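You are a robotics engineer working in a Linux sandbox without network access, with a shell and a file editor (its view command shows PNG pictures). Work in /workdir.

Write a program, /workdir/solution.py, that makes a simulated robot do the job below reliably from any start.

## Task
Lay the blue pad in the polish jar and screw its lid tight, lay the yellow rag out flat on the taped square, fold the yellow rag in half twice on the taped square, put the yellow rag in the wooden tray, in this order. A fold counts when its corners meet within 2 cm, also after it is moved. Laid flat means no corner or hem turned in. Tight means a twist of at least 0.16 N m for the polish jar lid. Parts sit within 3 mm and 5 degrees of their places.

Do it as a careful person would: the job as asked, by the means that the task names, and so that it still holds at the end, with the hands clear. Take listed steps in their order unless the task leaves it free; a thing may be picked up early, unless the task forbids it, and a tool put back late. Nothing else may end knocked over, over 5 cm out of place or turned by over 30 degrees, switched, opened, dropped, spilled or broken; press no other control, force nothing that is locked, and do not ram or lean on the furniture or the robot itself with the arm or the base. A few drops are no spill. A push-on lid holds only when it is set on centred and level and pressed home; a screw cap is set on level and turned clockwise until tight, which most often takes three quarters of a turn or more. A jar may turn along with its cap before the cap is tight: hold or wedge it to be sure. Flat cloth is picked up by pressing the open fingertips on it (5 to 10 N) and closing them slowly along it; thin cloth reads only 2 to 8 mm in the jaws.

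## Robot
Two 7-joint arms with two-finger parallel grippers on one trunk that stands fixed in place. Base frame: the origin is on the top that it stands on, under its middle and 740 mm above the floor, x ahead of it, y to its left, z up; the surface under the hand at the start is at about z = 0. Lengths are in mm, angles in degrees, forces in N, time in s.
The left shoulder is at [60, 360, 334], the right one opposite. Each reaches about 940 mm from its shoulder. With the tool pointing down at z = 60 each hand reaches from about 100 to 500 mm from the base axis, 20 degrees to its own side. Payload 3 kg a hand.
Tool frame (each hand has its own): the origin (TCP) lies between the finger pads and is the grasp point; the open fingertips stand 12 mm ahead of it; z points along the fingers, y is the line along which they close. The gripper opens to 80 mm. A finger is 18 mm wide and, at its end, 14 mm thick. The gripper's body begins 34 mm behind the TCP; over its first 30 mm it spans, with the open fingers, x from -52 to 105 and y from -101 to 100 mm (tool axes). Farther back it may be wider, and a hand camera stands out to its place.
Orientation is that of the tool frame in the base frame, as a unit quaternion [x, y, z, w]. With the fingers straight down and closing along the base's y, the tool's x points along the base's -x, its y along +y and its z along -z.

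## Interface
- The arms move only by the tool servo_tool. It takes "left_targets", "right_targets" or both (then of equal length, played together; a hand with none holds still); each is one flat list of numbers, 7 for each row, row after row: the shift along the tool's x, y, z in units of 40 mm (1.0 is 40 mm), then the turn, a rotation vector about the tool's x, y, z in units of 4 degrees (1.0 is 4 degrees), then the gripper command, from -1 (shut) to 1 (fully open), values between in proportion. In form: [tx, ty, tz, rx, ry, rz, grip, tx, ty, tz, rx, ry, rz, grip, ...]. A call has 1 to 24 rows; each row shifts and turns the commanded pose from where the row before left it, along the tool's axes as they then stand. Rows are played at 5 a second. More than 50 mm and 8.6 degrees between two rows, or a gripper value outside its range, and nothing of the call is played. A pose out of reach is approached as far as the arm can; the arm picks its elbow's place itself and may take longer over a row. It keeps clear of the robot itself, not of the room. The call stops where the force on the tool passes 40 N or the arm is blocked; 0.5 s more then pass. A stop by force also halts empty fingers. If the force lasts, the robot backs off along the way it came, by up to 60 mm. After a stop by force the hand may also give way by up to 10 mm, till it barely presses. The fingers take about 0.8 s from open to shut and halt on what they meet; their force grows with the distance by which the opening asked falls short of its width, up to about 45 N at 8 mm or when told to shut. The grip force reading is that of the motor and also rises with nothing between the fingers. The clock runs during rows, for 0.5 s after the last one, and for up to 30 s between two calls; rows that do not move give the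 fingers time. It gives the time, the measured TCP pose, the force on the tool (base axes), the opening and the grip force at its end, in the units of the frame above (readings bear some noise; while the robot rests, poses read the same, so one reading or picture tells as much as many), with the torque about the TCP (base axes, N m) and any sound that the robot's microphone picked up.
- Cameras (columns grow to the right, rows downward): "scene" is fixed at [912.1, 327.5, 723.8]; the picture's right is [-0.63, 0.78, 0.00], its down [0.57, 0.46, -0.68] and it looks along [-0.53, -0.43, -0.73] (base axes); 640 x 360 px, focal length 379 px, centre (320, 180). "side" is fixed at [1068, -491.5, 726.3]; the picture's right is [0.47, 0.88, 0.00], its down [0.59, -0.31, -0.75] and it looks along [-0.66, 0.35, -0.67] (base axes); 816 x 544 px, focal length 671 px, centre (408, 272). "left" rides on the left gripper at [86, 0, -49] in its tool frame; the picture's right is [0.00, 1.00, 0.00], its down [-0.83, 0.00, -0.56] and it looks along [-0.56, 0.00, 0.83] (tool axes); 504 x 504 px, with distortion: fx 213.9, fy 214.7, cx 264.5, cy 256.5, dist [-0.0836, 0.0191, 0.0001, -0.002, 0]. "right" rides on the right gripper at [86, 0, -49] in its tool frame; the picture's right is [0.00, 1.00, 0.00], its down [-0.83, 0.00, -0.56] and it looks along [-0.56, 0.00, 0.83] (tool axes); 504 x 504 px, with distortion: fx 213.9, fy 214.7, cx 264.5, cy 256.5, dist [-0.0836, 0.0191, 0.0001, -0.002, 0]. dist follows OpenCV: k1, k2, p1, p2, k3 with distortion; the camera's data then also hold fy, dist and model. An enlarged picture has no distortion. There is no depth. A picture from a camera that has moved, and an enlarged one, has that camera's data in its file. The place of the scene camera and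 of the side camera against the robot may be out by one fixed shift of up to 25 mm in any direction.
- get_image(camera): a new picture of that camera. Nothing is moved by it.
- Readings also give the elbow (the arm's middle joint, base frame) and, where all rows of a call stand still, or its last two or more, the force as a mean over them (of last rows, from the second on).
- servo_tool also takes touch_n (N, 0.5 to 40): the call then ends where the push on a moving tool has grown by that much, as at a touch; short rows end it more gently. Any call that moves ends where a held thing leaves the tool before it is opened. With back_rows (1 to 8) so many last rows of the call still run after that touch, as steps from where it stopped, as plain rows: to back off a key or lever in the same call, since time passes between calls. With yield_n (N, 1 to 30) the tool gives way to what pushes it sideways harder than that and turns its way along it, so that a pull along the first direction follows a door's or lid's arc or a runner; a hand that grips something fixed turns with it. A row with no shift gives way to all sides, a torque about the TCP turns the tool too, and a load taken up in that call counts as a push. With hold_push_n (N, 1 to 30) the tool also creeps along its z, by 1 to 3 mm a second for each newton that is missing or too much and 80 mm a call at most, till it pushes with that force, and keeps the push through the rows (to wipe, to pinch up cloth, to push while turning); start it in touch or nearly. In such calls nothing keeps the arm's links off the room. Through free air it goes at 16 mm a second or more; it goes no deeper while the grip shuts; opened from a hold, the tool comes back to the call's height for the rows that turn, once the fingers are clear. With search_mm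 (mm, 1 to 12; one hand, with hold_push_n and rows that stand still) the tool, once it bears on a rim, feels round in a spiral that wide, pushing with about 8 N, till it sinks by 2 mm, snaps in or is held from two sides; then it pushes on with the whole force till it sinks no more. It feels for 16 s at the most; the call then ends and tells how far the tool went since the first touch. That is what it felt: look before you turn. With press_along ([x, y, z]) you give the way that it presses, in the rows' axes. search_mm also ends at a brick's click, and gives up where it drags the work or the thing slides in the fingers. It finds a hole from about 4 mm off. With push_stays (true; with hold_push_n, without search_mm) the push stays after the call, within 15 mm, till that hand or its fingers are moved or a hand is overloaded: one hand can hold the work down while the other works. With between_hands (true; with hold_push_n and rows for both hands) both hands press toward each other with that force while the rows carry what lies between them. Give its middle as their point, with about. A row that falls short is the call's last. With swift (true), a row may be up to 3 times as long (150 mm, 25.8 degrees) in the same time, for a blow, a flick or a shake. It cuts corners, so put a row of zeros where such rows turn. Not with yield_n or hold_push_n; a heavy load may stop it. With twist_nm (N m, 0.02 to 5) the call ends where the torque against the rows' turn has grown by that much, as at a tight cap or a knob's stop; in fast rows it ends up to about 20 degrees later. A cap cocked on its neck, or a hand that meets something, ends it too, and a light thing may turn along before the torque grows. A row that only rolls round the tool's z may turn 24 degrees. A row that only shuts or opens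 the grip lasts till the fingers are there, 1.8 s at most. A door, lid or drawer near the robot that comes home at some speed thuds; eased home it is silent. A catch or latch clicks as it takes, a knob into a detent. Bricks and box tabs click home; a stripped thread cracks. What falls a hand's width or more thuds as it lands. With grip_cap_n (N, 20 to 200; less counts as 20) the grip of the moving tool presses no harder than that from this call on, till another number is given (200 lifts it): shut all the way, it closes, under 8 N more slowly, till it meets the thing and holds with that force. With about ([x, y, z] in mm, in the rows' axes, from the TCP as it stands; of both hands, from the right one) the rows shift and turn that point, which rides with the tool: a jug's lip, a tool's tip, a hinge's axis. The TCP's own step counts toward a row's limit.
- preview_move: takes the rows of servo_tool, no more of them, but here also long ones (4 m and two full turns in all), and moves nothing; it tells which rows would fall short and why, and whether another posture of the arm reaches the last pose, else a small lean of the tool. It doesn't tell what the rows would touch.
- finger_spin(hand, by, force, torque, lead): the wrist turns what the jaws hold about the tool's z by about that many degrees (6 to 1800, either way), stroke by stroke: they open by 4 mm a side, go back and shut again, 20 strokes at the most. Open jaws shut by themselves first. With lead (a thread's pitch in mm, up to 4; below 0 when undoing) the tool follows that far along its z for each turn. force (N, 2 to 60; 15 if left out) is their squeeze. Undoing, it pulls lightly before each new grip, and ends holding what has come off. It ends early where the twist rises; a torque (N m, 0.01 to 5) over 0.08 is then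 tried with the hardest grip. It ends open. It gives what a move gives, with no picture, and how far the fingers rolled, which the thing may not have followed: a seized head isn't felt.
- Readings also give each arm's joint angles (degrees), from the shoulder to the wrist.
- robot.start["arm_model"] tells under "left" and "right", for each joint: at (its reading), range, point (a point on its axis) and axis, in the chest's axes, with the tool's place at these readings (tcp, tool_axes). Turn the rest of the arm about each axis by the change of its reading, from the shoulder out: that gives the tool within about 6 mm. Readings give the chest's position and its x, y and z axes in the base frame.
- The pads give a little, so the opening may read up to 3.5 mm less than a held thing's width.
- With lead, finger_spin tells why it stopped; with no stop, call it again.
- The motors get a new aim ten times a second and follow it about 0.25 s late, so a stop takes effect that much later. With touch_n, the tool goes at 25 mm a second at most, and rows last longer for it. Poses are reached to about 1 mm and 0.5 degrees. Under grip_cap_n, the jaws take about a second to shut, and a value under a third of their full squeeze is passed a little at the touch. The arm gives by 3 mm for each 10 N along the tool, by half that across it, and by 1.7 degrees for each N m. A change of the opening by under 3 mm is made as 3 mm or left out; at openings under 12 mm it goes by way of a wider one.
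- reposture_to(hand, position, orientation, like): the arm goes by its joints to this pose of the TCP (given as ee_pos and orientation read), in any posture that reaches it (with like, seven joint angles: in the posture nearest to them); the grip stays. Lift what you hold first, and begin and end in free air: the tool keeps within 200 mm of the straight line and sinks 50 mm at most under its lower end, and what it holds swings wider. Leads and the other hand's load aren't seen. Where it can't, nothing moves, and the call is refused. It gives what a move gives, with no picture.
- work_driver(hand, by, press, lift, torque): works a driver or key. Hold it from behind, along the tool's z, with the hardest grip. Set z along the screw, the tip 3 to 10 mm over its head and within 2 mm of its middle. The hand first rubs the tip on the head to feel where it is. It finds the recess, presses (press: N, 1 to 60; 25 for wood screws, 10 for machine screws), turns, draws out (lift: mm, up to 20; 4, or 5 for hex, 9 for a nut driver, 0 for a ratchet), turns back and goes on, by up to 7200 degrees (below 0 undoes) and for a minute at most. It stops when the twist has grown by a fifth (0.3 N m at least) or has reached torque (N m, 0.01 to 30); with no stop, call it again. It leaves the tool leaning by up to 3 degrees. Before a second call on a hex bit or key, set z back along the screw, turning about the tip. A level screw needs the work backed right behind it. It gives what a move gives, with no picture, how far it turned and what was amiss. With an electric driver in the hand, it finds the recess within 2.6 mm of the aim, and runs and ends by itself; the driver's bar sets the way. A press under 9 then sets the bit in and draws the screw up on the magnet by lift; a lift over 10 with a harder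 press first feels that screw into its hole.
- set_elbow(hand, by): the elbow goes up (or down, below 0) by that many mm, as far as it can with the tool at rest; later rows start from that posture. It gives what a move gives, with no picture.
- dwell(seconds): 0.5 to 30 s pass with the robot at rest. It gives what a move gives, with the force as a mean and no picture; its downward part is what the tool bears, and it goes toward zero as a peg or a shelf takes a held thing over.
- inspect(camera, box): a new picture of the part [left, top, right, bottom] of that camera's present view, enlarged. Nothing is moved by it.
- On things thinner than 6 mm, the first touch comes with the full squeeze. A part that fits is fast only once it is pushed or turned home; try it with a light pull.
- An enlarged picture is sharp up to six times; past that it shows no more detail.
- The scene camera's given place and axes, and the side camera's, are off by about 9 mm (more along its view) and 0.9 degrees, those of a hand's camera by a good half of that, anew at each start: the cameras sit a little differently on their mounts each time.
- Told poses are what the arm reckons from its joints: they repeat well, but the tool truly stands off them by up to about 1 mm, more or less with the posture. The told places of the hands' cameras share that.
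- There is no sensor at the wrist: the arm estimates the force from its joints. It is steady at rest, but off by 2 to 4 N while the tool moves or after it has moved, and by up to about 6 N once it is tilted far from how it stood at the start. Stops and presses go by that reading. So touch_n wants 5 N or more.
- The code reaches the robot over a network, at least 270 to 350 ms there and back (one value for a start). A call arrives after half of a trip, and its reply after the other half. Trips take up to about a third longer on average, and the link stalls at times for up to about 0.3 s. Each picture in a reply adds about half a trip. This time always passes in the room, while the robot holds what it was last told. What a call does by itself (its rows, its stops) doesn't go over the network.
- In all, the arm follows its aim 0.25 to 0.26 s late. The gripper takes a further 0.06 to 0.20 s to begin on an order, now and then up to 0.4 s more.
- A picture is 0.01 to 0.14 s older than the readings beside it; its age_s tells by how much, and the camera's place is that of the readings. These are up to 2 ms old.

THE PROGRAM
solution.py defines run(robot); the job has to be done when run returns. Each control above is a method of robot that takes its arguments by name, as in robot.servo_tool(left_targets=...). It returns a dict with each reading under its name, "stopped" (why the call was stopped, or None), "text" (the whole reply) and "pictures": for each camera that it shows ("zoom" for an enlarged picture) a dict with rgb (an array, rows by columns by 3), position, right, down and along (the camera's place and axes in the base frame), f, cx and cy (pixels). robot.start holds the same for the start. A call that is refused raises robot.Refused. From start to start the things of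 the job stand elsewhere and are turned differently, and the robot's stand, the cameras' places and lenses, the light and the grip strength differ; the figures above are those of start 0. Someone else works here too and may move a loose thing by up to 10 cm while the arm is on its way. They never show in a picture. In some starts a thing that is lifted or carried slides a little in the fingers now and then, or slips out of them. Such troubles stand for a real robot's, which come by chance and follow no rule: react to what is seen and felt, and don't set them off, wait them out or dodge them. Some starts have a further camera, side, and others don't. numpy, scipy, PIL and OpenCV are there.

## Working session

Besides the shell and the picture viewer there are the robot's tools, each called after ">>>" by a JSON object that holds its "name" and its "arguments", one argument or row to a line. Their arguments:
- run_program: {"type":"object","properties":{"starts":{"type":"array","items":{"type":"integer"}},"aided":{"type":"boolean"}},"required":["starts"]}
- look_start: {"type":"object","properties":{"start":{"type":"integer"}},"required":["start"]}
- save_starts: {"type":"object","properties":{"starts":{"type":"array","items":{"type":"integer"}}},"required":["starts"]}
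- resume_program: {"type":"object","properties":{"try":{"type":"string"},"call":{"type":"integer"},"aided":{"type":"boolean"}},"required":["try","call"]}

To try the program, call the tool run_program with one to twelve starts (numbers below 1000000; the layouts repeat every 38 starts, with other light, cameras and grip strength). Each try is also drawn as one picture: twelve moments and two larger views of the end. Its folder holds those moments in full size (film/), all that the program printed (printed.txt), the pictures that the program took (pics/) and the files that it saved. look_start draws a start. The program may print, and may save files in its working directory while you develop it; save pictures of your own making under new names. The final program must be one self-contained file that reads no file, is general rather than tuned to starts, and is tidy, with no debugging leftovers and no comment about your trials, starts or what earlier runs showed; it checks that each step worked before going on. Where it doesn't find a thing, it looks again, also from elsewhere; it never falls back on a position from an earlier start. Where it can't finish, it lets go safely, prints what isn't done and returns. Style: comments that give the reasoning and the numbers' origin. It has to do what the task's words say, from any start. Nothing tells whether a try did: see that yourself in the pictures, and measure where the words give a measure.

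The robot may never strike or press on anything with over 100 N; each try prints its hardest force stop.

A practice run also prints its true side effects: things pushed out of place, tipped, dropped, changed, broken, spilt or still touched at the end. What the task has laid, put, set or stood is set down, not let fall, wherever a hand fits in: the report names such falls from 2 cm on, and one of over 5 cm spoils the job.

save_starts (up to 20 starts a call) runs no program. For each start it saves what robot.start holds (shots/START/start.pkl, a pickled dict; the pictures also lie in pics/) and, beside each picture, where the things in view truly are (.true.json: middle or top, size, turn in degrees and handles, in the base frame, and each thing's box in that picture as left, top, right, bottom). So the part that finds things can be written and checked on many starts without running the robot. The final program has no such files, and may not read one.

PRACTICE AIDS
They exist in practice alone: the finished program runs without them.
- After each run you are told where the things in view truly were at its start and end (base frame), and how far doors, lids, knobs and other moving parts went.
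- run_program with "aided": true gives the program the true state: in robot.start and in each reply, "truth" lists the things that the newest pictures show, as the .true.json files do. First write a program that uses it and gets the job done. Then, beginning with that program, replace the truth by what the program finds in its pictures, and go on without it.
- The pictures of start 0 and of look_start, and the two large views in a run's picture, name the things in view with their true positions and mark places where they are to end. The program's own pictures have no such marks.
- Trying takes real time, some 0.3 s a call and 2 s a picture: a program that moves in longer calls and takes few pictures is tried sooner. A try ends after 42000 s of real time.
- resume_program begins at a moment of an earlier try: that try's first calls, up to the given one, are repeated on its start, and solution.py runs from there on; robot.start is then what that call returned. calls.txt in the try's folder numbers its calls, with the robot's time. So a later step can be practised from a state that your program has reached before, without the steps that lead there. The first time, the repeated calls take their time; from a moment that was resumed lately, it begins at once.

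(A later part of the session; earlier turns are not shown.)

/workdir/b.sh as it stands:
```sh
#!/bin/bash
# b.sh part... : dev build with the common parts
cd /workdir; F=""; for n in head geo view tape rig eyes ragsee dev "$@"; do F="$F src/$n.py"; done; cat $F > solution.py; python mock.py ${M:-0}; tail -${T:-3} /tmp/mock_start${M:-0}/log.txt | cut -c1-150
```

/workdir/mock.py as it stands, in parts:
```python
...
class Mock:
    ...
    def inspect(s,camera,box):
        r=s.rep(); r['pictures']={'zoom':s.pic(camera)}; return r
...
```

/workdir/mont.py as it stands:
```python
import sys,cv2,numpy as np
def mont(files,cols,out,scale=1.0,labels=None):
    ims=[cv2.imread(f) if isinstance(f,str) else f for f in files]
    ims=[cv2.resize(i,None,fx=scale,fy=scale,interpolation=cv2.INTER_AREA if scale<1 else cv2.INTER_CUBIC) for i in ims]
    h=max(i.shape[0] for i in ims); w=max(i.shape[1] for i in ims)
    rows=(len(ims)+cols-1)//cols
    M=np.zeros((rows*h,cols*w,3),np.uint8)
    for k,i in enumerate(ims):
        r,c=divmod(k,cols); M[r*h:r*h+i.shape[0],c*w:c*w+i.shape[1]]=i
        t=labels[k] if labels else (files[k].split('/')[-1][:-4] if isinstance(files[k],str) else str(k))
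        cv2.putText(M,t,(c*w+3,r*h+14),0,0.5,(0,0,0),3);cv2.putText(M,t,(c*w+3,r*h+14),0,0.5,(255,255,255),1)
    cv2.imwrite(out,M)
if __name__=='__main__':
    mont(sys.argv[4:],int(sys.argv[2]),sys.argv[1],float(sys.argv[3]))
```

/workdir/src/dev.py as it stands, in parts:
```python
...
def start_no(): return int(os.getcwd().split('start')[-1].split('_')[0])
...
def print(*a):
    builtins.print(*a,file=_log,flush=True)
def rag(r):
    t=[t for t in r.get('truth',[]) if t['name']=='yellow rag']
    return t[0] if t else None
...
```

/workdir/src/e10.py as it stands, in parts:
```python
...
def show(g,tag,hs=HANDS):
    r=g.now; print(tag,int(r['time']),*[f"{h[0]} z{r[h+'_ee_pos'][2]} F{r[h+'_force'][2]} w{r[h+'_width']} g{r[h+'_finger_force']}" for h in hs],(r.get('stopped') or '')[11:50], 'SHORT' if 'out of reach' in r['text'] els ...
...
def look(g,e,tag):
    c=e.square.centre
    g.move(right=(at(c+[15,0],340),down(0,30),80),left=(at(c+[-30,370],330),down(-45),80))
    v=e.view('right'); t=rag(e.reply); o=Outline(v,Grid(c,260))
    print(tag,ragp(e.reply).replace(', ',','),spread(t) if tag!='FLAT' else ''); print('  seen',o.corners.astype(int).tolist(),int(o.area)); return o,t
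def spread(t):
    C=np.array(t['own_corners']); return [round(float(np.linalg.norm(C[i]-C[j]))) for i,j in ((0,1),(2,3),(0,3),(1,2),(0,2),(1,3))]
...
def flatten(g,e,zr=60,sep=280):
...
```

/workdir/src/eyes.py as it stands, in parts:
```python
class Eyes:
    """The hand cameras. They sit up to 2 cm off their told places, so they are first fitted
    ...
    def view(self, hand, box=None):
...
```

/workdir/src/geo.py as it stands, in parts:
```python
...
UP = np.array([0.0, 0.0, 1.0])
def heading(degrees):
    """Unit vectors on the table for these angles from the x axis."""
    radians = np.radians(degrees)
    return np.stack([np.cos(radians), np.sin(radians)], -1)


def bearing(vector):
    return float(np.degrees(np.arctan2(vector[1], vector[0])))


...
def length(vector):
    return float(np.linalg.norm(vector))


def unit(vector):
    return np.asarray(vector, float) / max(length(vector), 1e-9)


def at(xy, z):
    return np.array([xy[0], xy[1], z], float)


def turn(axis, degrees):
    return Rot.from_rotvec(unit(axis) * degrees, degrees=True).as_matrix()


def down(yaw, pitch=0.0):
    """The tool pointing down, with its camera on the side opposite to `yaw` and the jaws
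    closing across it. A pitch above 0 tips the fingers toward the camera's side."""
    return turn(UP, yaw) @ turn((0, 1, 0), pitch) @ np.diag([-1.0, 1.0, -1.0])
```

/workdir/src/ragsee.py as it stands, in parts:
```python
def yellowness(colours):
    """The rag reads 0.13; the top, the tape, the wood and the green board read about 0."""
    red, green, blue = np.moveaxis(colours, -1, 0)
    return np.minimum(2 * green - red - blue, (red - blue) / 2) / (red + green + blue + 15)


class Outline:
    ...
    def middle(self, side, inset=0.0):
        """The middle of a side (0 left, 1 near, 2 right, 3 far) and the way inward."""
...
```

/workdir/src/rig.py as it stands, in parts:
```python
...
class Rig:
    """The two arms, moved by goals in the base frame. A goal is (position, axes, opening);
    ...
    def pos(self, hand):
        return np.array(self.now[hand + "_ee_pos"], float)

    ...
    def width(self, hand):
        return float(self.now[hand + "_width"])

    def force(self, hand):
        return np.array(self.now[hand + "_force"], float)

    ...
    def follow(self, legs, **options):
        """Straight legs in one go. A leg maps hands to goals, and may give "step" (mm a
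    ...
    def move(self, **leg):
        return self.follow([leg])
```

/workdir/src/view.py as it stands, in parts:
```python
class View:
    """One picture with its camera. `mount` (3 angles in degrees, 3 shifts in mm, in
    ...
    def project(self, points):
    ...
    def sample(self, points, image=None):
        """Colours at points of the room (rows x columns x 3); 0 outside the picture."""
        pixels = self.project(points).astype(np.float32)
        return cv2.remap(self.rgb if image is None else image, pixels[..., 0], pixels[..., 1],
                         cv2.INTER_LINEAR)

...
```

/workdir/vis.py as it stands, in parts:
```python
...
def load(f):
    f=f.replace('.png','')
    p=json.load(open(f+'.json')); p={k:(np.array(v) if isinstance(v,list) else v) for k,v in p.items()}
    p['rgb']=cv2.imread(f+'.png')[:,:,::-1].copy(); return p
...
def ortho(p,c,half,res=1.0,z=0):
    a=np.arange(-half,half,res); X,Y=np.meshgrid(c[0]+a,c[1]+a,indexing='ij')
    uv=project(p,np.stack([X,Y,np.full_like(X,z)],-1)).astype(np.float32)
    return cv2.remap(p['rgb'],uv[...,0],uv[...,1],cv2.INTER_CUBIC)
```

```bash
cd /workdir; cat mock.py devlib.py vis.py; ls runs | tail -15; for d in runs/019_start{0,1,4}; do echo $d; cat $d/log.txt | cut -c1-200; done; cat shots/0/pics/*scene*.true.json | head -c 3000; nproc
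```

```text
"""Smoke test: kinematics only, pictures drawn from a fixed plan view."""
import sys,os,pickle,copy,json,numpy as np,cv2
from scipy.spatial.transform import Rotation as Rot
class Refused(Exception): pass
class Mock:
    Refused=Refused
    def __init__(s,n):
        s.start=pickle.load(open(f'/workdir/shots/{n}/start.pkl','rb')); s.t=0; s.calls=0
        s.truth=json.load(open(f'/workdir/shots/{n}/pics/000_scene.true.json'))['things']; s.start['truth']=s.truth
        for t in s.truth:
            if t['name']=='yellow rag': t['lies_open']=1; t['own_corners']=[[660,-200,1],[660,-195,1],[300,-195,1],[300,-200,1]]
        s.p={h:np.array(s.start[h+'_ee_pos'],float) for h in('left','right')}
        s.R={h:Rot.from_quat(s.start[h+'_orientation']).as_matrix() for h in s.p}; s.w={h:80 for h in s.p}
        M=np.full((1200,1600,3),120,np.uint8); s.M=M
        def box(x0,x1,y0,y1,c): M[x0:x1,y0+800:y1+800]=c
        box(275,685,-349,69,(40,90,200)); box(295,665,-329,49,(120,120,120)); box(313,647,-323,43,(220,200,60))
        for h in s.p: s.start['pictures'][h]=s.pic(h)
    def pic(s,h):
        R=s.R[h]; P=dict(position=s.p[h]+R@[86,0,-49],right=R@[0,1,0],down=R@[-.829,0,-.559],along=R@[-.559,0,.829],f=214.,cx=252.,cy=252.)
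        v,u=np.indices((504,504)); d=((u-252)/214)[...,None]*P['right']+((v-252)/214)[...,None]*P['down']+P['along']
        k=-P['position'][2]/np.minimum(d[...,2],-1e-3); X=P['position']+d*k[...,None]
        P['rgb']=cv2.remap(s.M,(X[...,1]+800).astype('f4'),X[...,0].astype('f4'),cv2.INTER_LINEAR,borderValue=(100,100,100)); return P
    def rep(s,**k):
        s.calls+=1; r=dict(time=s.t,stopped=None,text='',truth=s.truth,pictures={},**k)
        for h in s.p: r.update({h+'_ee_pos':s.p[h].round(1).tolist(),h+'_orientation':Rot.from_matrix(s.R[h]).as_quat().tolist(),h+'_width':max(s.w[h],3),h+'_force':[0,0,0],h+'_moment':[0,0,0],h+'_finger_force':1.,h+'_joint angles':[0]*7})
        return r
    def servo_tool(s,left_targets=None,right_targets=None,**o):
        for h,T in(('left',left_targets),('right',right_targets)):
            if T is None: continue
            T=np.array(T).reshape(-1,7); assert 1<=len(T)<=24; n=len(T)
            for r in T:
                m=3 if o.get('swift') else 1; roll=np.linalg.norm(r[3:5])<1e-6
                assert np.linalg.norm(r[:3])*40<=50*m and np.linalg.norm(r[3:6])*4<=(24 if roll else 8.6*m),r
                s.p[h]=s.p[h]+s.R[h]@r[:3]*40; s.R[h]=s.R[h]@Rot.from_rotvec(r[3:6]*4,degrees=True).as_matrix(); s.w[h]=(r[6]+1)*40
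        s.t+=n/5+.8; return s.rep()
    def get_image(s,camera):
        r=s.rep(); r['pictures']={camera:s.pic(camera if camera in s.p else 'right')}; return r
    def inspect(s,camera,box):
        r=s.rep(); r['pictures']={'zoom':s.pic(camera)}; return r
    def dwell(s,seconds): return s.rep()
    def preview_move(s,**k): return s.rep()
if __name__=='__main__':
    n=int(sys.argv[1]) if len(sys.argv)>1 else 0
    d=f'/tmp/mock_start{n}'; os.makedirs(d,exist_ok=True); os.chdir(d); open('log.txt','w')
    G={}; exec(compile(open('/workdir/solution.py').read(),'solution.py','exec'),G); m=Mock(n); G['run'](m); print('mock ok',m.calls,'calls',round(m.t),'s')
import glob,json,cv2,pickle,numpy as np,sys,time
from scipy.spatial.transform import Rotation as Rot
from scipy.optimize import least_squares
from scipy import ndimage
from vis import load
from mont import mont
np.set_printoptions(precision=2, suppress=True, linewidth=200)
def use(*names):
    import inspect
    G=inspect.stack()[1].frame.f_globals
    for n in names: exec(compile(open(f'/workdir/src/{n}.py').read(),n,'exec'),G)
def truth(s):
    T={}
    for c in ('scene','side','left','right'):
        for t in json.load(open(f'/workdir/shots/{s%38}/pics/000_{c}.true.json'))['things']:
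            if 'centre' in t or t['name']=='taped square': T[t['name']]=t
    return T
import json,cv2,numpy as np
np.set_printoptions(precision=2, suppress=True, linewidth=200)
def load(f):
    f=f.replace('.png','')
    p=json.load(open(f+'.json')); p={k:(np.array(v) if isinstance(v,list) else v) for k,v in p.items()}
    p['rgb']=cv2.imread(f+'.png')[:,:,::-1].copy(); return p
def project(p,P):
    P=np.asarray(P,float); d=P-p['position']
    x,y,z=d@p['right'],d@p['down'],d@p['along']; z=np.maximum(z,1e-3); x=x/z;y=y/z
    if 'dist' in p:
        k1,k2,p1,p2,k3=p['dist']; r2=np.minimum(x*x+y*y,6); k=1+k1*r2+k2*r2*r2+k3*r2**3
        x,y=x*k+2*p1*x*y+p2*(r2+2*x*x),y*k+p1*(r2+2*y*y)+2*p2*x*y
    return np.stack([p['f']*x+p['cx'],p.get('fy',p['f'])*y+p['cy']],-1)
def ortho(p,c,half,res=1.0,z=0):
    a=np.arange(-half,half,res); X,Y=np.meshgrid(c[0]+a,c[1]+a,indexing='ij')
    uv=project(p,np.stack([X,Y,np.full_like(X,z)],-1)).astype(np.float32)
    return cv2.remap(p['rgb'],uv[...,0],uv[...,1],cv2.INTER_CUBIC)
018_start6
018_start7
018_start8
019_start0
019_start1
019_start10
019_start13
019_start14
019_start2
019_start3
019_start4
019_start5
019_start6
019_start7
019_start8
runs/019_start0
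 down 21 l z14.2 F3.3 w60.0 g0.0 r z14.0 F3.7 w60.0 g0.0  
 STOP 25 l z14.4 F2.7 w11.6 g0.1 r z14.1 F1.7 w10.6 g1.1 row 6 (left hand): the held thing left  
 pinch 31 l z14.2 F5.3 w3.0 g22.0 r z13.7 F29.1 w2.8 g7.0  
FLAT RAG [[670,-303,1],[641,28,1],[291,19,5],[297,-310,5]] open 0.95 top 18.0 
  seen [[639, 26], [293, 15], [299, -311], [667, -301]] 117525
   a down l roll 0.00>0.00 z-0.1 F6.0 M-0.17 r roll 0.00>0.00 z-0.3 F5.2 M0.32
P a near asym -1.4 gather 19.4 w2.8 far asym -1.7 gather 22.6 w2.8 side 329 332 t71
   d down l roll 0.11>-0.00 z0.0 F6.6 M-0.13 r roll 0.01>0.01 z-0.3 F3.6 M0.26
P d near asym -1.3 gather 15.4 w2.8 far asym 1.9 gather 13.1 w2.0 side 331 322 t94
   g down l roll -0.00>-0.00 z-0.1 F10.4 M-0.15 r roll -0.11>0.01 z-0.4 F7.9 M0.19
P g near asym -5.0 gather 28.3 w2.8 far asym -1.5 gather 14.6 w2.8 side 328 316 t113
   b down l roll -0.12>0.00 z0.1 F7.1 M-0.22 r roll -0.23>0.12 z-0.3 F3.8 M0.16
P b near asym 8.1 gather 14.3 w3.0 far asym -3.0 gather 23.8 w2.8 side 311 305 t136
   b down l roll -0.10>-0.11 z0.1 F5.8 M-0.32 r roll 0.12>0.12 z-0.2 F2.4 M0.30
P b near asym 3.7 gather 12.6 w2.8 far asym -2.4 gather 16.3 w3.2 side 316 285 t155
 lay 164 l z21.1 F0.0 w2.8 g8.2 r z22.4 F-1.2 w3.2 g6.3  
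FOLD1 RAG [[674,-188,2],[668,-183,1],[297,-207,1],[297,-208,4]] open 0.51 top 10.0 [8, 3, 378, 372, 377, 372]
  seen [[661, -21], [290, -43], [298, -208], [671, -185]] 62637
    down r roll -0.17>-0.17 z0.6 F5.9 M0.03 l roll 0.09>0.09 z0.1 F4.4 M0.16
TWO (20, 4, 3.2) yel [2. 2. 2.] w 4.0 3.6
 lay 208 l z26.0 F1.1 w3.6 g44.7 r z26.7 F2.1 w4.0 g45.5  
FOLD2 RAG [[541,-222,2],[532,-220,1],[523,-230,3],[511,-233,1]] open 0.26 top 30.0 [9, 13, 32, 14, 20, 25]
  seen [[546, -59], [362, -51], [350, -215], [539, -222]] 32582
    down r roll 0.08>-0.64 z0.7 F8.1 M0.24
 tray 243 l z329.8 F0.5 w79.6 g0.0 r z41.4 F0.6 w4.2 g11.4  
TRAY [[45, -104], [43, -95], [33, -107], [73, -65]] [9.0, 8.0, 7.0, 8.0] 36.0 [9, 58, 48, 16, 12, 42]
runs/019_start1
 down 20 l z14.0 F3.5 w60.0 g0.2 r z14.1 F3.5 w60.0 g0.0  
 pinch 33 l z16.1 F5.9 w8.4 g20.1 r z13.8 F3.9 w3.2 g2.0  
FLAT RAG [[668,-305,1],[646,26,1],[283,9,1],[302,-314,14]] open 0.97 top 14.0 
  seen [[643, 24], [285, 5], [300, -317], [664, -302]] 119485
   f down l roll 0.02>0.02 z-0.1 F4.1 M0.05 r roll 0.11>-0.00 z-0.0 F4.5 M-0.19
P f near asym -3.4 gather 33.5 w6.8 far asym 4.7 gather 39.9 w3.6 side 324 332 t74
   a down l roll 0.23>0.00 z-0.4 F4.1 M0.06 r roll -0.12>-0.12 z0.4 F4.1 M-0.08
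P a near asym -1.2 gather 25.6 w3.2 far asym -1.4 gather 29.0 w3.6 side 323 323 t103
   d down l roll 0.00>0.00 z-0.2 F4.4 M0.20 r roll 0.00>0.00 z0.1 F3.8 M0.09
P d near asym 3.7 gather 8.4 w2.8 far asym 10.9 gather 7.9 w3.2 side 320 302 t129
   g down l roll -0.01>-0.12 z-0.4 F9.3 M-0.27 r roll -0.00>-0.11 z-0.1 F9.0 M-0.02
P g near asym 5.0 gather 14.9 w13.6 far asym 22.7 gather 21.7 w12.0 side 315 305 t148
   c down l roll 0.14>0.02 z-0.1 F4.1 M0.02 r roll 0.02>0.02 z0.1 F1.8 M0.10
P c near asym 7.2 gather 14.4 w13.6 far asym 2.1 gather 11.6 w3.6 side 316 278 t176
 lay 185 l z22.8 F-0.4 w13.6 g19.8 r z22.5 F-0.4 w3.6 g6.8  
FOLD1 RAG [[662,-196,3],[662,-189,1],[295,-197,1],[293,-182,14]] open 0.51 top 20.0 [7, 20, 369, 367, 367, 369]
  seen [[659, -44], [288, -34], [300, -198], [660, -195]] 60970
    down r roll -0.08>-0.08 z1.1 F6.2 M0.06 l roll -0.16>0.17 z0.3 F2.0 M0.02
TWO (0, 5, 3.2) yel [ 1.  1. -1.] w 4.8 14.8
 lay 228 l z27.0 F-0.3 w14.8 g18.2 r z27.6 F3.2 w4.4 g19.7  
FOLD2 RAG [[537,-243,1],[545,-204,1],[535,-217,3],[526,-215,1]] open 0.3 top 20.0 [40, 9, 30, 17, 26, 22]
  seen [[566, -74], [373, -51], [354, -214], [535, -241]] 35399
    down r roll -0.01>-0.41 z1.1 F5.5 M0.12
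 tray 257 l z331.9 F-0.4 w80.0 g0.1 r z111.4 F-0.9 w3.6 g19.8  SHORT
TRAY [[88, 161], [61, 190], [65, 189], [65, 182]] [3.0, 3.0, 2.0, 1.0] 57.0 [39, 7, 31, 4, 36, 9]
runs/019_start4
 down 20 l z14.2 F1.4 w59.8 g0.0 r z13.9 F4.2 w59.8 g0.1  
 pinch 30 l z14.4 F2.2 w8.8 g36.4 r z14.0 F2.9 w2.7 g13.8  
FLAT RAG [[663,-333,1],[680,-1,1],[306,17,4],[295,-311,2]] open 0.98 top 8.0 
  seen [[676, -6], [307, 15], [297, -309], [658, -296]] 121002
   e down l roll 0.07>0.05 z-0.1 F6.7 M0.14 r roll -0.14>-0.03 z-0.2 F1.6 M-0.14
P e near asym -2.1 gather 15.0 w2.4 far asym -0.3 gather 17.7 w2.0 side 328 332 t74
   h down l roll 0.35>-0.11 z-0.0 F5.0 M-0.08 r roll 0.12>0.12 z-0.3 F4.7 M-0.01
P h near asym 1.9 gather 18.1 w2.7 far asym 0.3 gather 20.1 w3.1 side 326 328 t105
   c down l roll 0.16>0.16 z-0.1 F4.0 M-0.07 r roll -0.04>-0.05 z-0.3 F0.7 M-0.19
P c near asym 1.6 gather 23.0 w3.7 far asym -1.6 gather 19.6 w2.7 side 318 327 t126
   f down l roll 0.04>0.04 z-0.2 F5.1 M0.03 r roll -0.05>0.04 z-0.2 F1.8 M-0.10
P f near asym 3.5 gather 26.4 w2.7 far asym -2.0 gather 35.6 w2.7 side 313 327 t154
   b down l roll 0.12>0.01 z-0.2 F6.7 M-0.02 r roll 0.12>0.11 z0.0 F4.6 M-0.17
P b near asym -1.3 gather 21.1 w2.4 far asym 0.8 gather 14.6 w6.1 side 331 310 t178
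 lay 187 l z22.2 F-0.2 w2.4 g44.4 r z22.2 F0.9 w2.7 g16.1  
FOLD1 RAG [[673,-193,3],[660,-205,1],[288,-201,1],[299,-207,3]] open 0.53 top 15.0 [18, 13, 374, 372, 385, 361]
  seen [[667, -48], [293, -41], [291, -200], [656, -206]] 63007
    down r roll -0.16>-0.08 z0.7 F5.6 M-0.14 l roll 0.16>-0.08 z0.4 F3.0 M-0.35
TWO (20, 4, 3.2) yel [1. 0. 1.] w 4.4 4.4
 lay 230 l z26.2 F-0.6 w4.4 g14.4 r z26.1 F1.5 w4.4 g7.7  
FOLD2 RAG [[562,-194,5],[561,-194,3],[561,-203,1],[539,-218,4]] open 0.27 top 21.0 [2, 27, 33, 9, 10, 33]
  seen [[540, -33], [356, -59], [372, -223], [559, -202]] 33576
    down r roll -0.08>-0.65 z0.9 F8.7 M0.15
 tray 264 l z330.5 F-1.2 w79.9 g0.1 r z40.4 F0.1 w4.8 g28.0  
TRAY [[86, -69], [84, -67], [83, -80], [76, -76]] [12.0, 10.0, 9.0, 7.0] 24.0 [3, 7, 13, 12, 11, 12]
{"time_s": 0.0, "things": [{"name": "polish jar", "centre": [467.0, 188.0, 38.0], "size": [52.0, 52.0, 51.0], "yaw": 161.0, "tilt": 0, "foot_top_z": [12.0, 63.0], "box": [385, 229, 412, 261]}, {"name": "blue polish pad", "centre": [542.0, 163.0, 20.0], "size": [34.0, 33.0, 16.0], "yaw": 161.0, "tilt": 0, "foot_top_z": [12.0, 28.0], "box": [359, 257, 376, 275]}, {"name": "polish jar lid", "centre": [649.0, 168.0, 16.0], "size": [54.0, 54.0, 14.0], "yaw": 90.0, "tilt": 20, "foot_top_z": [-4.0, 36.0], "box": [324, 291, 352, 320]}, {"name": "yellow rag", "centre": [472.0, -135.0, 19.0], "corners": [[549.0, -74.0, 19.0], [348.0, -94.0, 1.0], [334.0, -226.0, 2.0], [575.0, -198.0, 15.0]], "top_z": 62.0, "own_corners": [[579.0, -167.0, 1.0], [546.0, -86.0, 1.0], [496.0, -42.0, 24.0], [334.0, -226.0, 2.0]], "lies_open": 0.29, "box": [240, 143, 330, 212]}, {"name": "taped square", "top": [480.0, -140.0, 0.0], "size": [416.0, 408.0], "yaw": 90.0}, {"name": "wooden tray", "top": [545.0, -499.0, 6.0], "size":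 [224.0, 224.0], "yaw": 83.0}, {"name": "polish board", "centre": [542.0, 163.0, 6.0], "size": [230.0, 80.0, 12.0], "yaw": 161.0, "tilt": 0, "foot_top_z": [0.0, 12.0], "box": [311, 237, 420, 303]}, {"name": "wooden tray", "centre": [545.0, -499.0, 20.0], "size": [240.0, 240.0, 40.0], "yaw": 83.0, "tilt": 0, "foot_top_z": [0.0, 40.0], "box": [115, 95, 237, 182]}]}2
```

```bash
cd /workdir; ls runs/019_start0 runs/019_start0/pics | head -80; cat mont.py; python -c "import mujoco" 2>&1 | tail -1; which gcc g++ cc
```

```text
runs/019_start0:
calls.txt
film
film.png
log.txt
pics
printed.txt
solution.py

runs/019_start0/pics:
000_left.json
000_left.png
000_right.json
000_right.png
000_scene.json
000_scene.png
000_side.json
000_side.png
002_left.json
002_left.png
003_right.json
003_right.png
006_left.json
006_left.png
007_right.json
007_right.png
009_left.json
009_left.png
010_right.json
010_right.png
027_right.json
027_right.png
028_scene.json
028_scene.png
037_scene.json
037_scene.png
041_scene.json
041_scene.png
046_scene.json
046_scene.png
050_scene.json
050_scene.png
055_scene.json
055_scene.png
058_scene.json
058_scene.png
063_scene.json
063_scene.png
066_scene.json
066_scene.png
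071_scene.json
071_scene.png
080_right.json
080_right.png
087_right.json
087_right.png
088_left.json
088_left.png
096_right.json
096_right.png
109_right.json
109_right.png
import sys,cv2,numpy as np
def mont(files,cols,out,scale=1.0,labels=None):
    ims=[cv2.imread(f) if isinstance(f,str) else f for f in files]
    ims=[cv2.resize(i,None,fx=scale,fy=scale,interpolation=cv2.INTER_AREA if scale<1 else cv2.INTER_CUBIC) for i in ims]
    h=max(i.shape[0] for i in ims); w=max(i.shape[1] for i in ims)
    rows=(len(ims)+cols-1)//cols
    M=np.zeros((rows*h,cols*w,3),np.uint8)
    for k,i in enumerate(ims):
        r,c=divmod(k,cols); M[r*h:r*h+i.shape[0],c*w:c*w+i.shape[1]]=i
        t=labels[k] if labels else (files[k].split('/')[-1][:-4] if isinstance(files[k],str) else str(k))
        cv2.putText(M,t,(c*w+3,r*h+14),0,0.5,(0,0,0),3);cv2.putText(M,t,(c*w+3,r*h+14),0,0.5,(255,255,255),1)
    cv2.imwrite(out,M)
if __name__=='__main__':
    mont(sys.argv[4:],int(sys.argv[2]),sys.argv[1],float(sys.argv[3]))which: no gcc in (/usr/local/sbin:/usr/local/bin:/usr/sbin:/usr/bin:/sbin:/bin)
which: no g++ in (/usr/local/sbin:/usr/local/bin:/usr/sbin:/usr/bin:/sbin:/bin)
which: no cc in (/usr/local/sbin:/usr/local/bin:/usr/sbin:/usr/bin:/sbin:/bin)
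```

```bash
cd /workdir; python - <<'E'
from devlib import *
from vis import ortho
ims=[]
for s,n in ((0,'096'),(4,None),(1,None)):
    fs=sorted(glob.glob(f'runs/019_start{s}/pics/*right.png'))
    f=fs[-2]; p=load(f); ims.append(ortho(p,(450,-140),130,0.5,4)[:,:,::-1].copy())
mont(ims,3,'/tmp/a.png',1.0)
E
```

```text
(no output)
```

View /tmp/a.png

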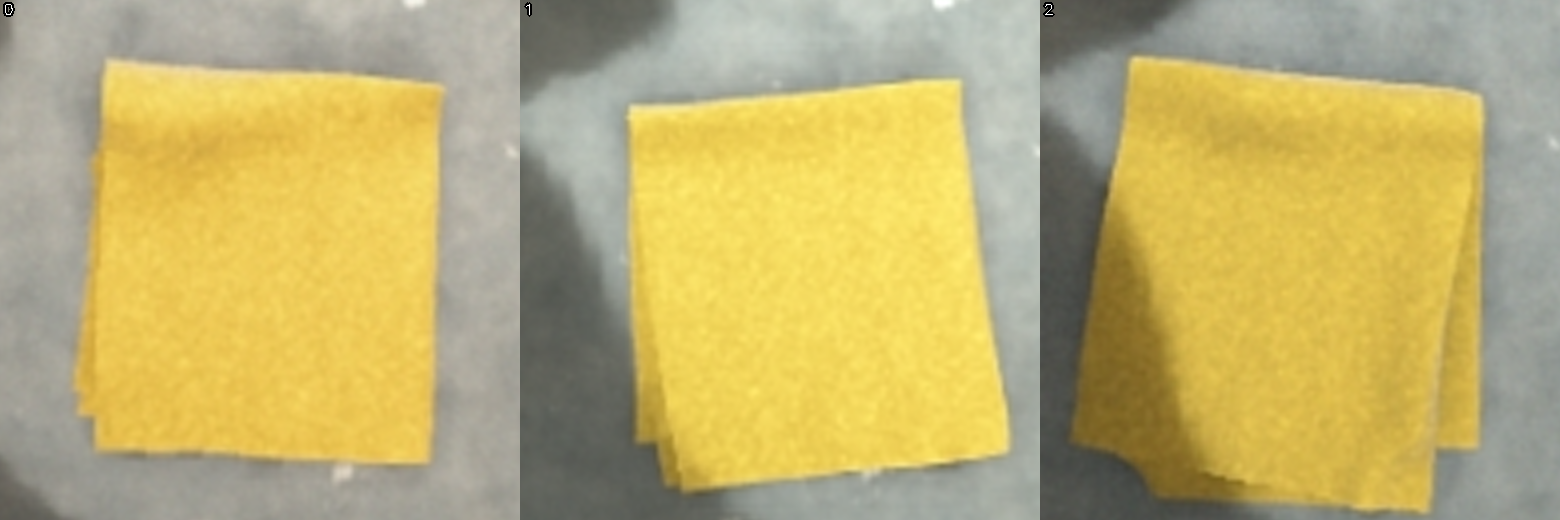

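```bash
cd /workdir; cat > src/e12.py <<'E'
def stage(g,tag,P=None,half=170):
    cam='side' if 'side' in g.robot.start['pictures'] else 'scene'
    V=View(g.robot.start['pictures'][cam]); P=np.array(P if P is not None else [480,-140,60.])
    c=V.project(P); r=half*V.focal[0]/length(P-V.pos); H,W=V.rgb.shape[:2]
    c=np.clip(c,[r,r*.75],[W-r-1,H-r*.75-1])
    t=rag(g.robot.inspect(camera=cam,box=[int(x) for x in (c[0]-r,c[1]-r*.75,c[0]+r,c[1]+r*.75)]))
    if not t: print(tag,'none'); return None
    C=np.array(t['own_corners'],float); print(tag,str(C.astype(int).tolist()).replace(' ',''),'top',t['top_z'],spread(t)); return C
def pinch3(g,goals,press,st=8,tag=''):
    # goals: hand -> (contact xy, yaw, tilt, opening, slide vector while closing)
    P={}
    for h,(xy,yaw,tilt,w,slide) in goals.items():
        R=down(yaw,-tilt); c=R@np.array([9. if tilt else 0,0,14.3]); P[h]=[at(xy,0)-c,R,w,at(slide,0) if slide is not None else np.zeros(3)]
    leg=lambda dz,x=99,**k:dict({h:(p+[0,0,dz]+s*(1-min(x,w)/w),R,min(x,w)) for h,(p,R,w,s) in P.items()},**k)
    w=max(p[2] for p in P.values())
    for k in range(3):
        g.follow([leg(45),leg(12,step=20),leg(4.5,step=4)] if k==0 else [leg(12,rest=3),leg(4.5,step=4)])
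        dz=0.5-press/1.9
        ok=g.follow([leg(dz,step=1,rest=1)])
        print('  ',tag,'down',*[f"{h[0]} z{g.pos(h)[2]-P[h][0][2]:.1f} F{g.force(h)[2]}" for h in goals])
        for j in range(3):
            if not ok and 'force' in (g.now['stopped'] or ''): break
            now=max(g.width(h) for h in goals)
            legs=[leg(dz,now,step=1)] if not ok else []
            ok=g.follow(legs+[leg(dz+0.06*(-1)**i,x) for i,x in enumerate(np.arange(w-st,11,-st).tolist()+[0]) if x<now-2 or x==0])
            if ok: break
        if ok: break
        show(g,'   STOP'); press=max(press-2,2)
    print('  ',tag,'held',*[f"{h[0]} w{g.width(h)}" for h in goals])
    return {h:(p+s,R) for h,(p,R,w,s) in P.items()}
def lay2(g,base,way,total,L,rl,tag,zend=24):
    # base: hand -> (xy, axes, dz)
    ax=np.cross(UP,at(way,0))
    leg=lambda d,z,r=0,**k:dict({h:(at(p+way*(d-total),z+dz),turn(ax,r)@R) for h,(p,R,dz) in base.items()},**k)
    mid=np.mean([b[0] for b in base.values()],0)
    if rl: zend=max(zend,100*np.sin(np.radians(rl))-34*np.cos(np.radians(rl))+10)
    assert g.follow([leg(88,L+20,step=30,rest=3)]),'pre'
    stage(g,tag+' hang',at(mid+way*(88-total),90),200)
    ok=g.follow([leg(0,L+12,step=48),leg(35,L-21,step=49),leg(80,L-40,step=49),leg(total-25,zend+8,rl,step=25),leg(total,zend,rl,step=12)]); show(g,' lay')
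    assert ok,'lay'
    stage(g,tag+' laid',at(mid-way*70,20))
    g.follow([dict({h:(None,None,36) for h in base},rest=1),{h:(g.aim[h][0]-g.aim[h][1][:,2]*45+[0,0,10],) for h in base}|{'step':20},{h:(g.aim[h][0]+[0,0,110],R) for h,(p,R,dz) in base.items()}])
    return stage(g,tag+' free',at(mid-way*70,20))
E
cat > src/m12.py <<'E'
def main(robot):
    g=Rig(robot); s=start_no(); e=Eyes(g)
    k=[0,1,2,3,4,5,6,7,8,10,13,14].index(s)
    w1=(44,60)[k%2]; r1=(0,40)[k//2%2]; r2=(0,45,45)[k%3]; wc=(80,60)[k//6]; ins=(42,30)[k//3%2]
    print('VAR w1',w1,'r1',r1,'r2',r2,'wc',wc,'ins',ins)
    o,t=flatten(g,e)
    if not t or t['lies_open']<0.8: return
    g.move(right=(at([650,-200],200),down(180)),left=(at([300,-40],200),down(0)))
    n,_=o.middle(1,14); f,_=o.middle(3,14); u=unit(f-n); a=bearing(u)
    pinch3(g,{'left':(n,a,0,w1,None),'right':(f,a+180,0,w1,None)},6,8,'P1'); stage(g,'P1',half=260)
    hf=length(f-n)/2; m=np.array([480,-90.])
    g.follow([dict(right=(at(f,200),),left=(at(n,200),),step=25),dict(right=(at([480+hf,-140],200),down(180)),left=(at([480-hf,-140],200),down(0)),step=25)])
    lay2(g,{'right':(m+[hf,0],down(180),0),'left':(m-[hf,0],down(0),0)},np.array([0,1.]),230,165+(60-w1)/2,r1,'F1',22)
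    g.move(right=(at([600,-300],250),down(90)),left=(at([400,100],250),down(-45)))
    o,t=look(g,e,'FOLD1')
    if max(spread(t)[:2])>50: return
    for j in range(2):
        hem,inw=o.middle(2,20); cre,_=o.middle(0,10); v=unit(cre-hem); a=bearing(v)
        g.move(right=(at(hem-[0,30],200),down(a)),left=(at(cre+[0,50],200),down(a+180)))
        P=pinch3(g,{'right':(hem,a,0,80,None),'left':(cre,a+180,0,wc,None)},5,3.2,'P2'); stage(g,'P2',at(hem,20),230)
        leg=lambda dz,w,**k:dict({h:(p+[0,0,dz],R,w) for h,(p,R) in P.items()},**k)
        g.follow([leg(36,0,step=12,rest=1)]); V=e.view('right'); al=at((-inw[1],inw[0]),0)
        y=yellowness(V.sample(np.array([[at(hem+inw*i,1)+al*j for j in(-6,0,6)] for i in(-8,-2,4)]))).mean(1)*100
        print('TWO yel',y)
        if y.max()<6 and min(g.width('right'),g.width('left'))>1: break
        g.follow([leg(3,0,step=12),leg(-0.3,6,step=1)]+[leg(-0.3+0.06*(-1)**i,x) for i,x in enumerate(range(16,81,16))]+[leg(-0.3,80,rest=2)]); g.follow([leg(80,80)])
        g.move(right=(at([600,-300],250),down(90)),left=(at([400,100],250),down(-45))); o,t=look(g,e,'AGAIN')
    else: return
    hf=length(P['left'][0][:2]-P['right'][0][:2])/2; m=np.array([570,-110.])
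    g.follow([leg(200,0,step=25),dict(right=(at([440,-110-hf],215),down(90)),left=(at([440,-110+hf],215),down(-90)),step=25)])
    lay2(g,{'right':(m-[0,hf],down(90),0),'left':(m+[0,hf],down(-90),0)},np.array([1.,0]),260,175,r2,'F2',26)
    g.move(right=(at([470,-260],250),down(60)),left=(at([400,100],250),down(-45)))
    o,t=look(g,e,'FOLD2')
    if max(spread(t))>60: return
    tray=[x for x in robot.start['truth'] if x['name']=='wooden tray'][0]; tc=np.array((tray.get('top') or tray['centre'])[:2]); ta=tray['yaw']-90
    w=ins+12; p,inw=o.middle(3,ins-w/2); yaw=bearing(-inw)+90
    P=pinch3(g,{'right':(p,yaw,0,w,inw*(w/2-2))},4,3.2,'P3'); stage(g,'P3',at(p+inw*60,20))
    way=heading(ta); L=205-ins; p=P['right'][0]; end=112-18-ins+112
    Q=lambda d,z,**kw:dict(right=(at(tc+way*(d-112),z),down(ta+90)),**kw)
    assert g.follow([dict(right=(at(p,L+65),),step=25),Q(-45,L+65,step=30,rest=2)])
    stage(g,'T hang',at(tc-way*150,130),200)
    assert g.follow([Q(-45,L+20,step=20),Q(15,L+12,step=20),Q(end-10,42,step=20),Q(end,34,step=10)])
    stage(g,'T laid',at(tc,20))
    g.follow([dict(right=(g.aim['right'][0]+at(way*8,0),None,22),rest=2),dict(right=(g.aim['right'][0]+at(way*8,70),),step=20)])
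    g.move(right=(at(tc-[10,0],300),down(0,30),80)); e.view('right'); t=rag(e.reply)
    print('TRAY',((np.array(t['own_corners'])[:,:2]-tc)@heading([ta,ta+90]).T).astype(int).tolist(),[c[2] for c in t['own_corners']],t['top_z'],spread(t))
E
T=30 ./b.sh e10 e12 m12
```

```text
mock ok 25 calls 50 s
VAR w1 44 r1 0 r2 0 wc 80 ins 42
 down 16 l z13.2 F0 w60.0 g1.0 r z13.2 F0 w60.0 g1.0  
 pinch 19 l z13.3 F0 w3 g1.0 r z13.3 F0 w3 g1.0  
FLAT RAG [[660,-200,1],[660,-195,1],[300,-195,1],[300,-200,1]] open 1 top 62.0 
  seen [[645, 41], [312, 40], [313, -322], [644, -322]] 121348
   P1 down l z-2.7 F0.0 r z-2.7 F0.0
   P1 held l w3.0 r w3.0
Traceback (most recent call last):
  File "solution.py", line 447, in run
    try: main(robot)
         ~~~~^^^^^^^
  File "solution.py", line 502, in main
    pinch3(g,{'left':(n,a,0,w1,None),'right':(f,a+180,0,w1,None)},6,8,'P1'); stage(g,'P1',half=260)
                                                                             ~~~~~^^^^^^^^^^^^^^^^^
  File "solution.py", line 455, in stage
    t=rag(g.robot.inspect(camera=cam,box=[int(x) for x in (c[0]-r,c[1]-r*.75,c[0]+r,c[1]+r*.75)]))
          ~~~~~~~~~~~~~~~^^^^^^^^^^^^^^^^^^^^^^^^^^^^^^^^^^^^^^^^^^^^^^^^^^^^^^^^^^^^^^^^^^^^^^^^
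  File "/workdir/mock.py", line 39, in inspect
    r=s.rep(); r['pictures']={'zoom':s.pic(camera)}; return r
                                     ~~~~~^^^^^^^^
  File "/workdir/mock.py", line 19, in pic
    R=s.R[h]; P=dict(position=s.p[h]+R@[86,0,-49],right=R@[0,1,0],down=R@[-.829,0,-.559],along=R@[-.559,0,.829],f=214.,cx=252.,cy=252.)
      ~~~^^^
KeyError: 'side'
```

```bash
cd /workdir; sed -i "s/r\['pictures'\]={'zoom':s.pic(camera)}/r['pictures']={'zoom':s.pic(camera if camera in s.p else 'right')}/" mock.py; sed -i 's/if max(spread(t))>60: return/if max(spread(t))>60 and "mock" not in os.getcwd(): return/; s/if y.max()<6 and/if (y.max()<6 or "mock" in os.getcwd()) and/' src/m12.py; T=12 ./b.sh e10 e12 m12
```

```text
mock ok 64 calls 124 s
F2 hang [[660,-200,1],[660,-195,1],[300,-195,1],[300,-200,1]] top 62.0 [5, 5, 360, 360, 360, 360]
 lay 90 l z26.0 F0 w3 g1.0 r z26.0 F0 w3 g1.0  
F2 laid [[660,-200,1],[660,-195,1],[300,-195,1],[300,-200,1]] top 62.0 [5, 5, 360, 360, 360, 360]
F2 free [[660,-200,1],[660,-195,1],[300,-195,1],[300,-200,1]] top 62.0 [5, 5, 360, 360, 360, 360]
FOLD2 RAG [[660,-200,1],[660,-195,1],[300,-195,1],[300,-200,1]] open 1 top 62.0 [5, 5, 360, 360, 360, 360]
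  seen [[645, 41], [312, 40], [313, -322], [644, -322]] 121348
   P3 down r z-1.6 F0.0
   P3 held r w3.0
P3 [[660,-200,1],[660,-195,1],[300,-195,1],[300,-200,1]] top 62.0 [5, 5, 360, 360, 360, 360]
T hang [[660,-200,1],[660,-195,1],[300,-195,1],[300,-200,1]] top 62.0 [5, 5, 360, 360, 360, 360]
T laid [[660,-200,1],[660,-195,1],[300,-195,1],[300,-200,1]] top 62.0 [5, 5, 360, 360, 360, 360]
TRAY [[77, 310], [77, 315], [-280, 271], [-279, 266]] [1, 1, 1, 1] 62.0 [5, 5, 360, 360, 360, 360]
```

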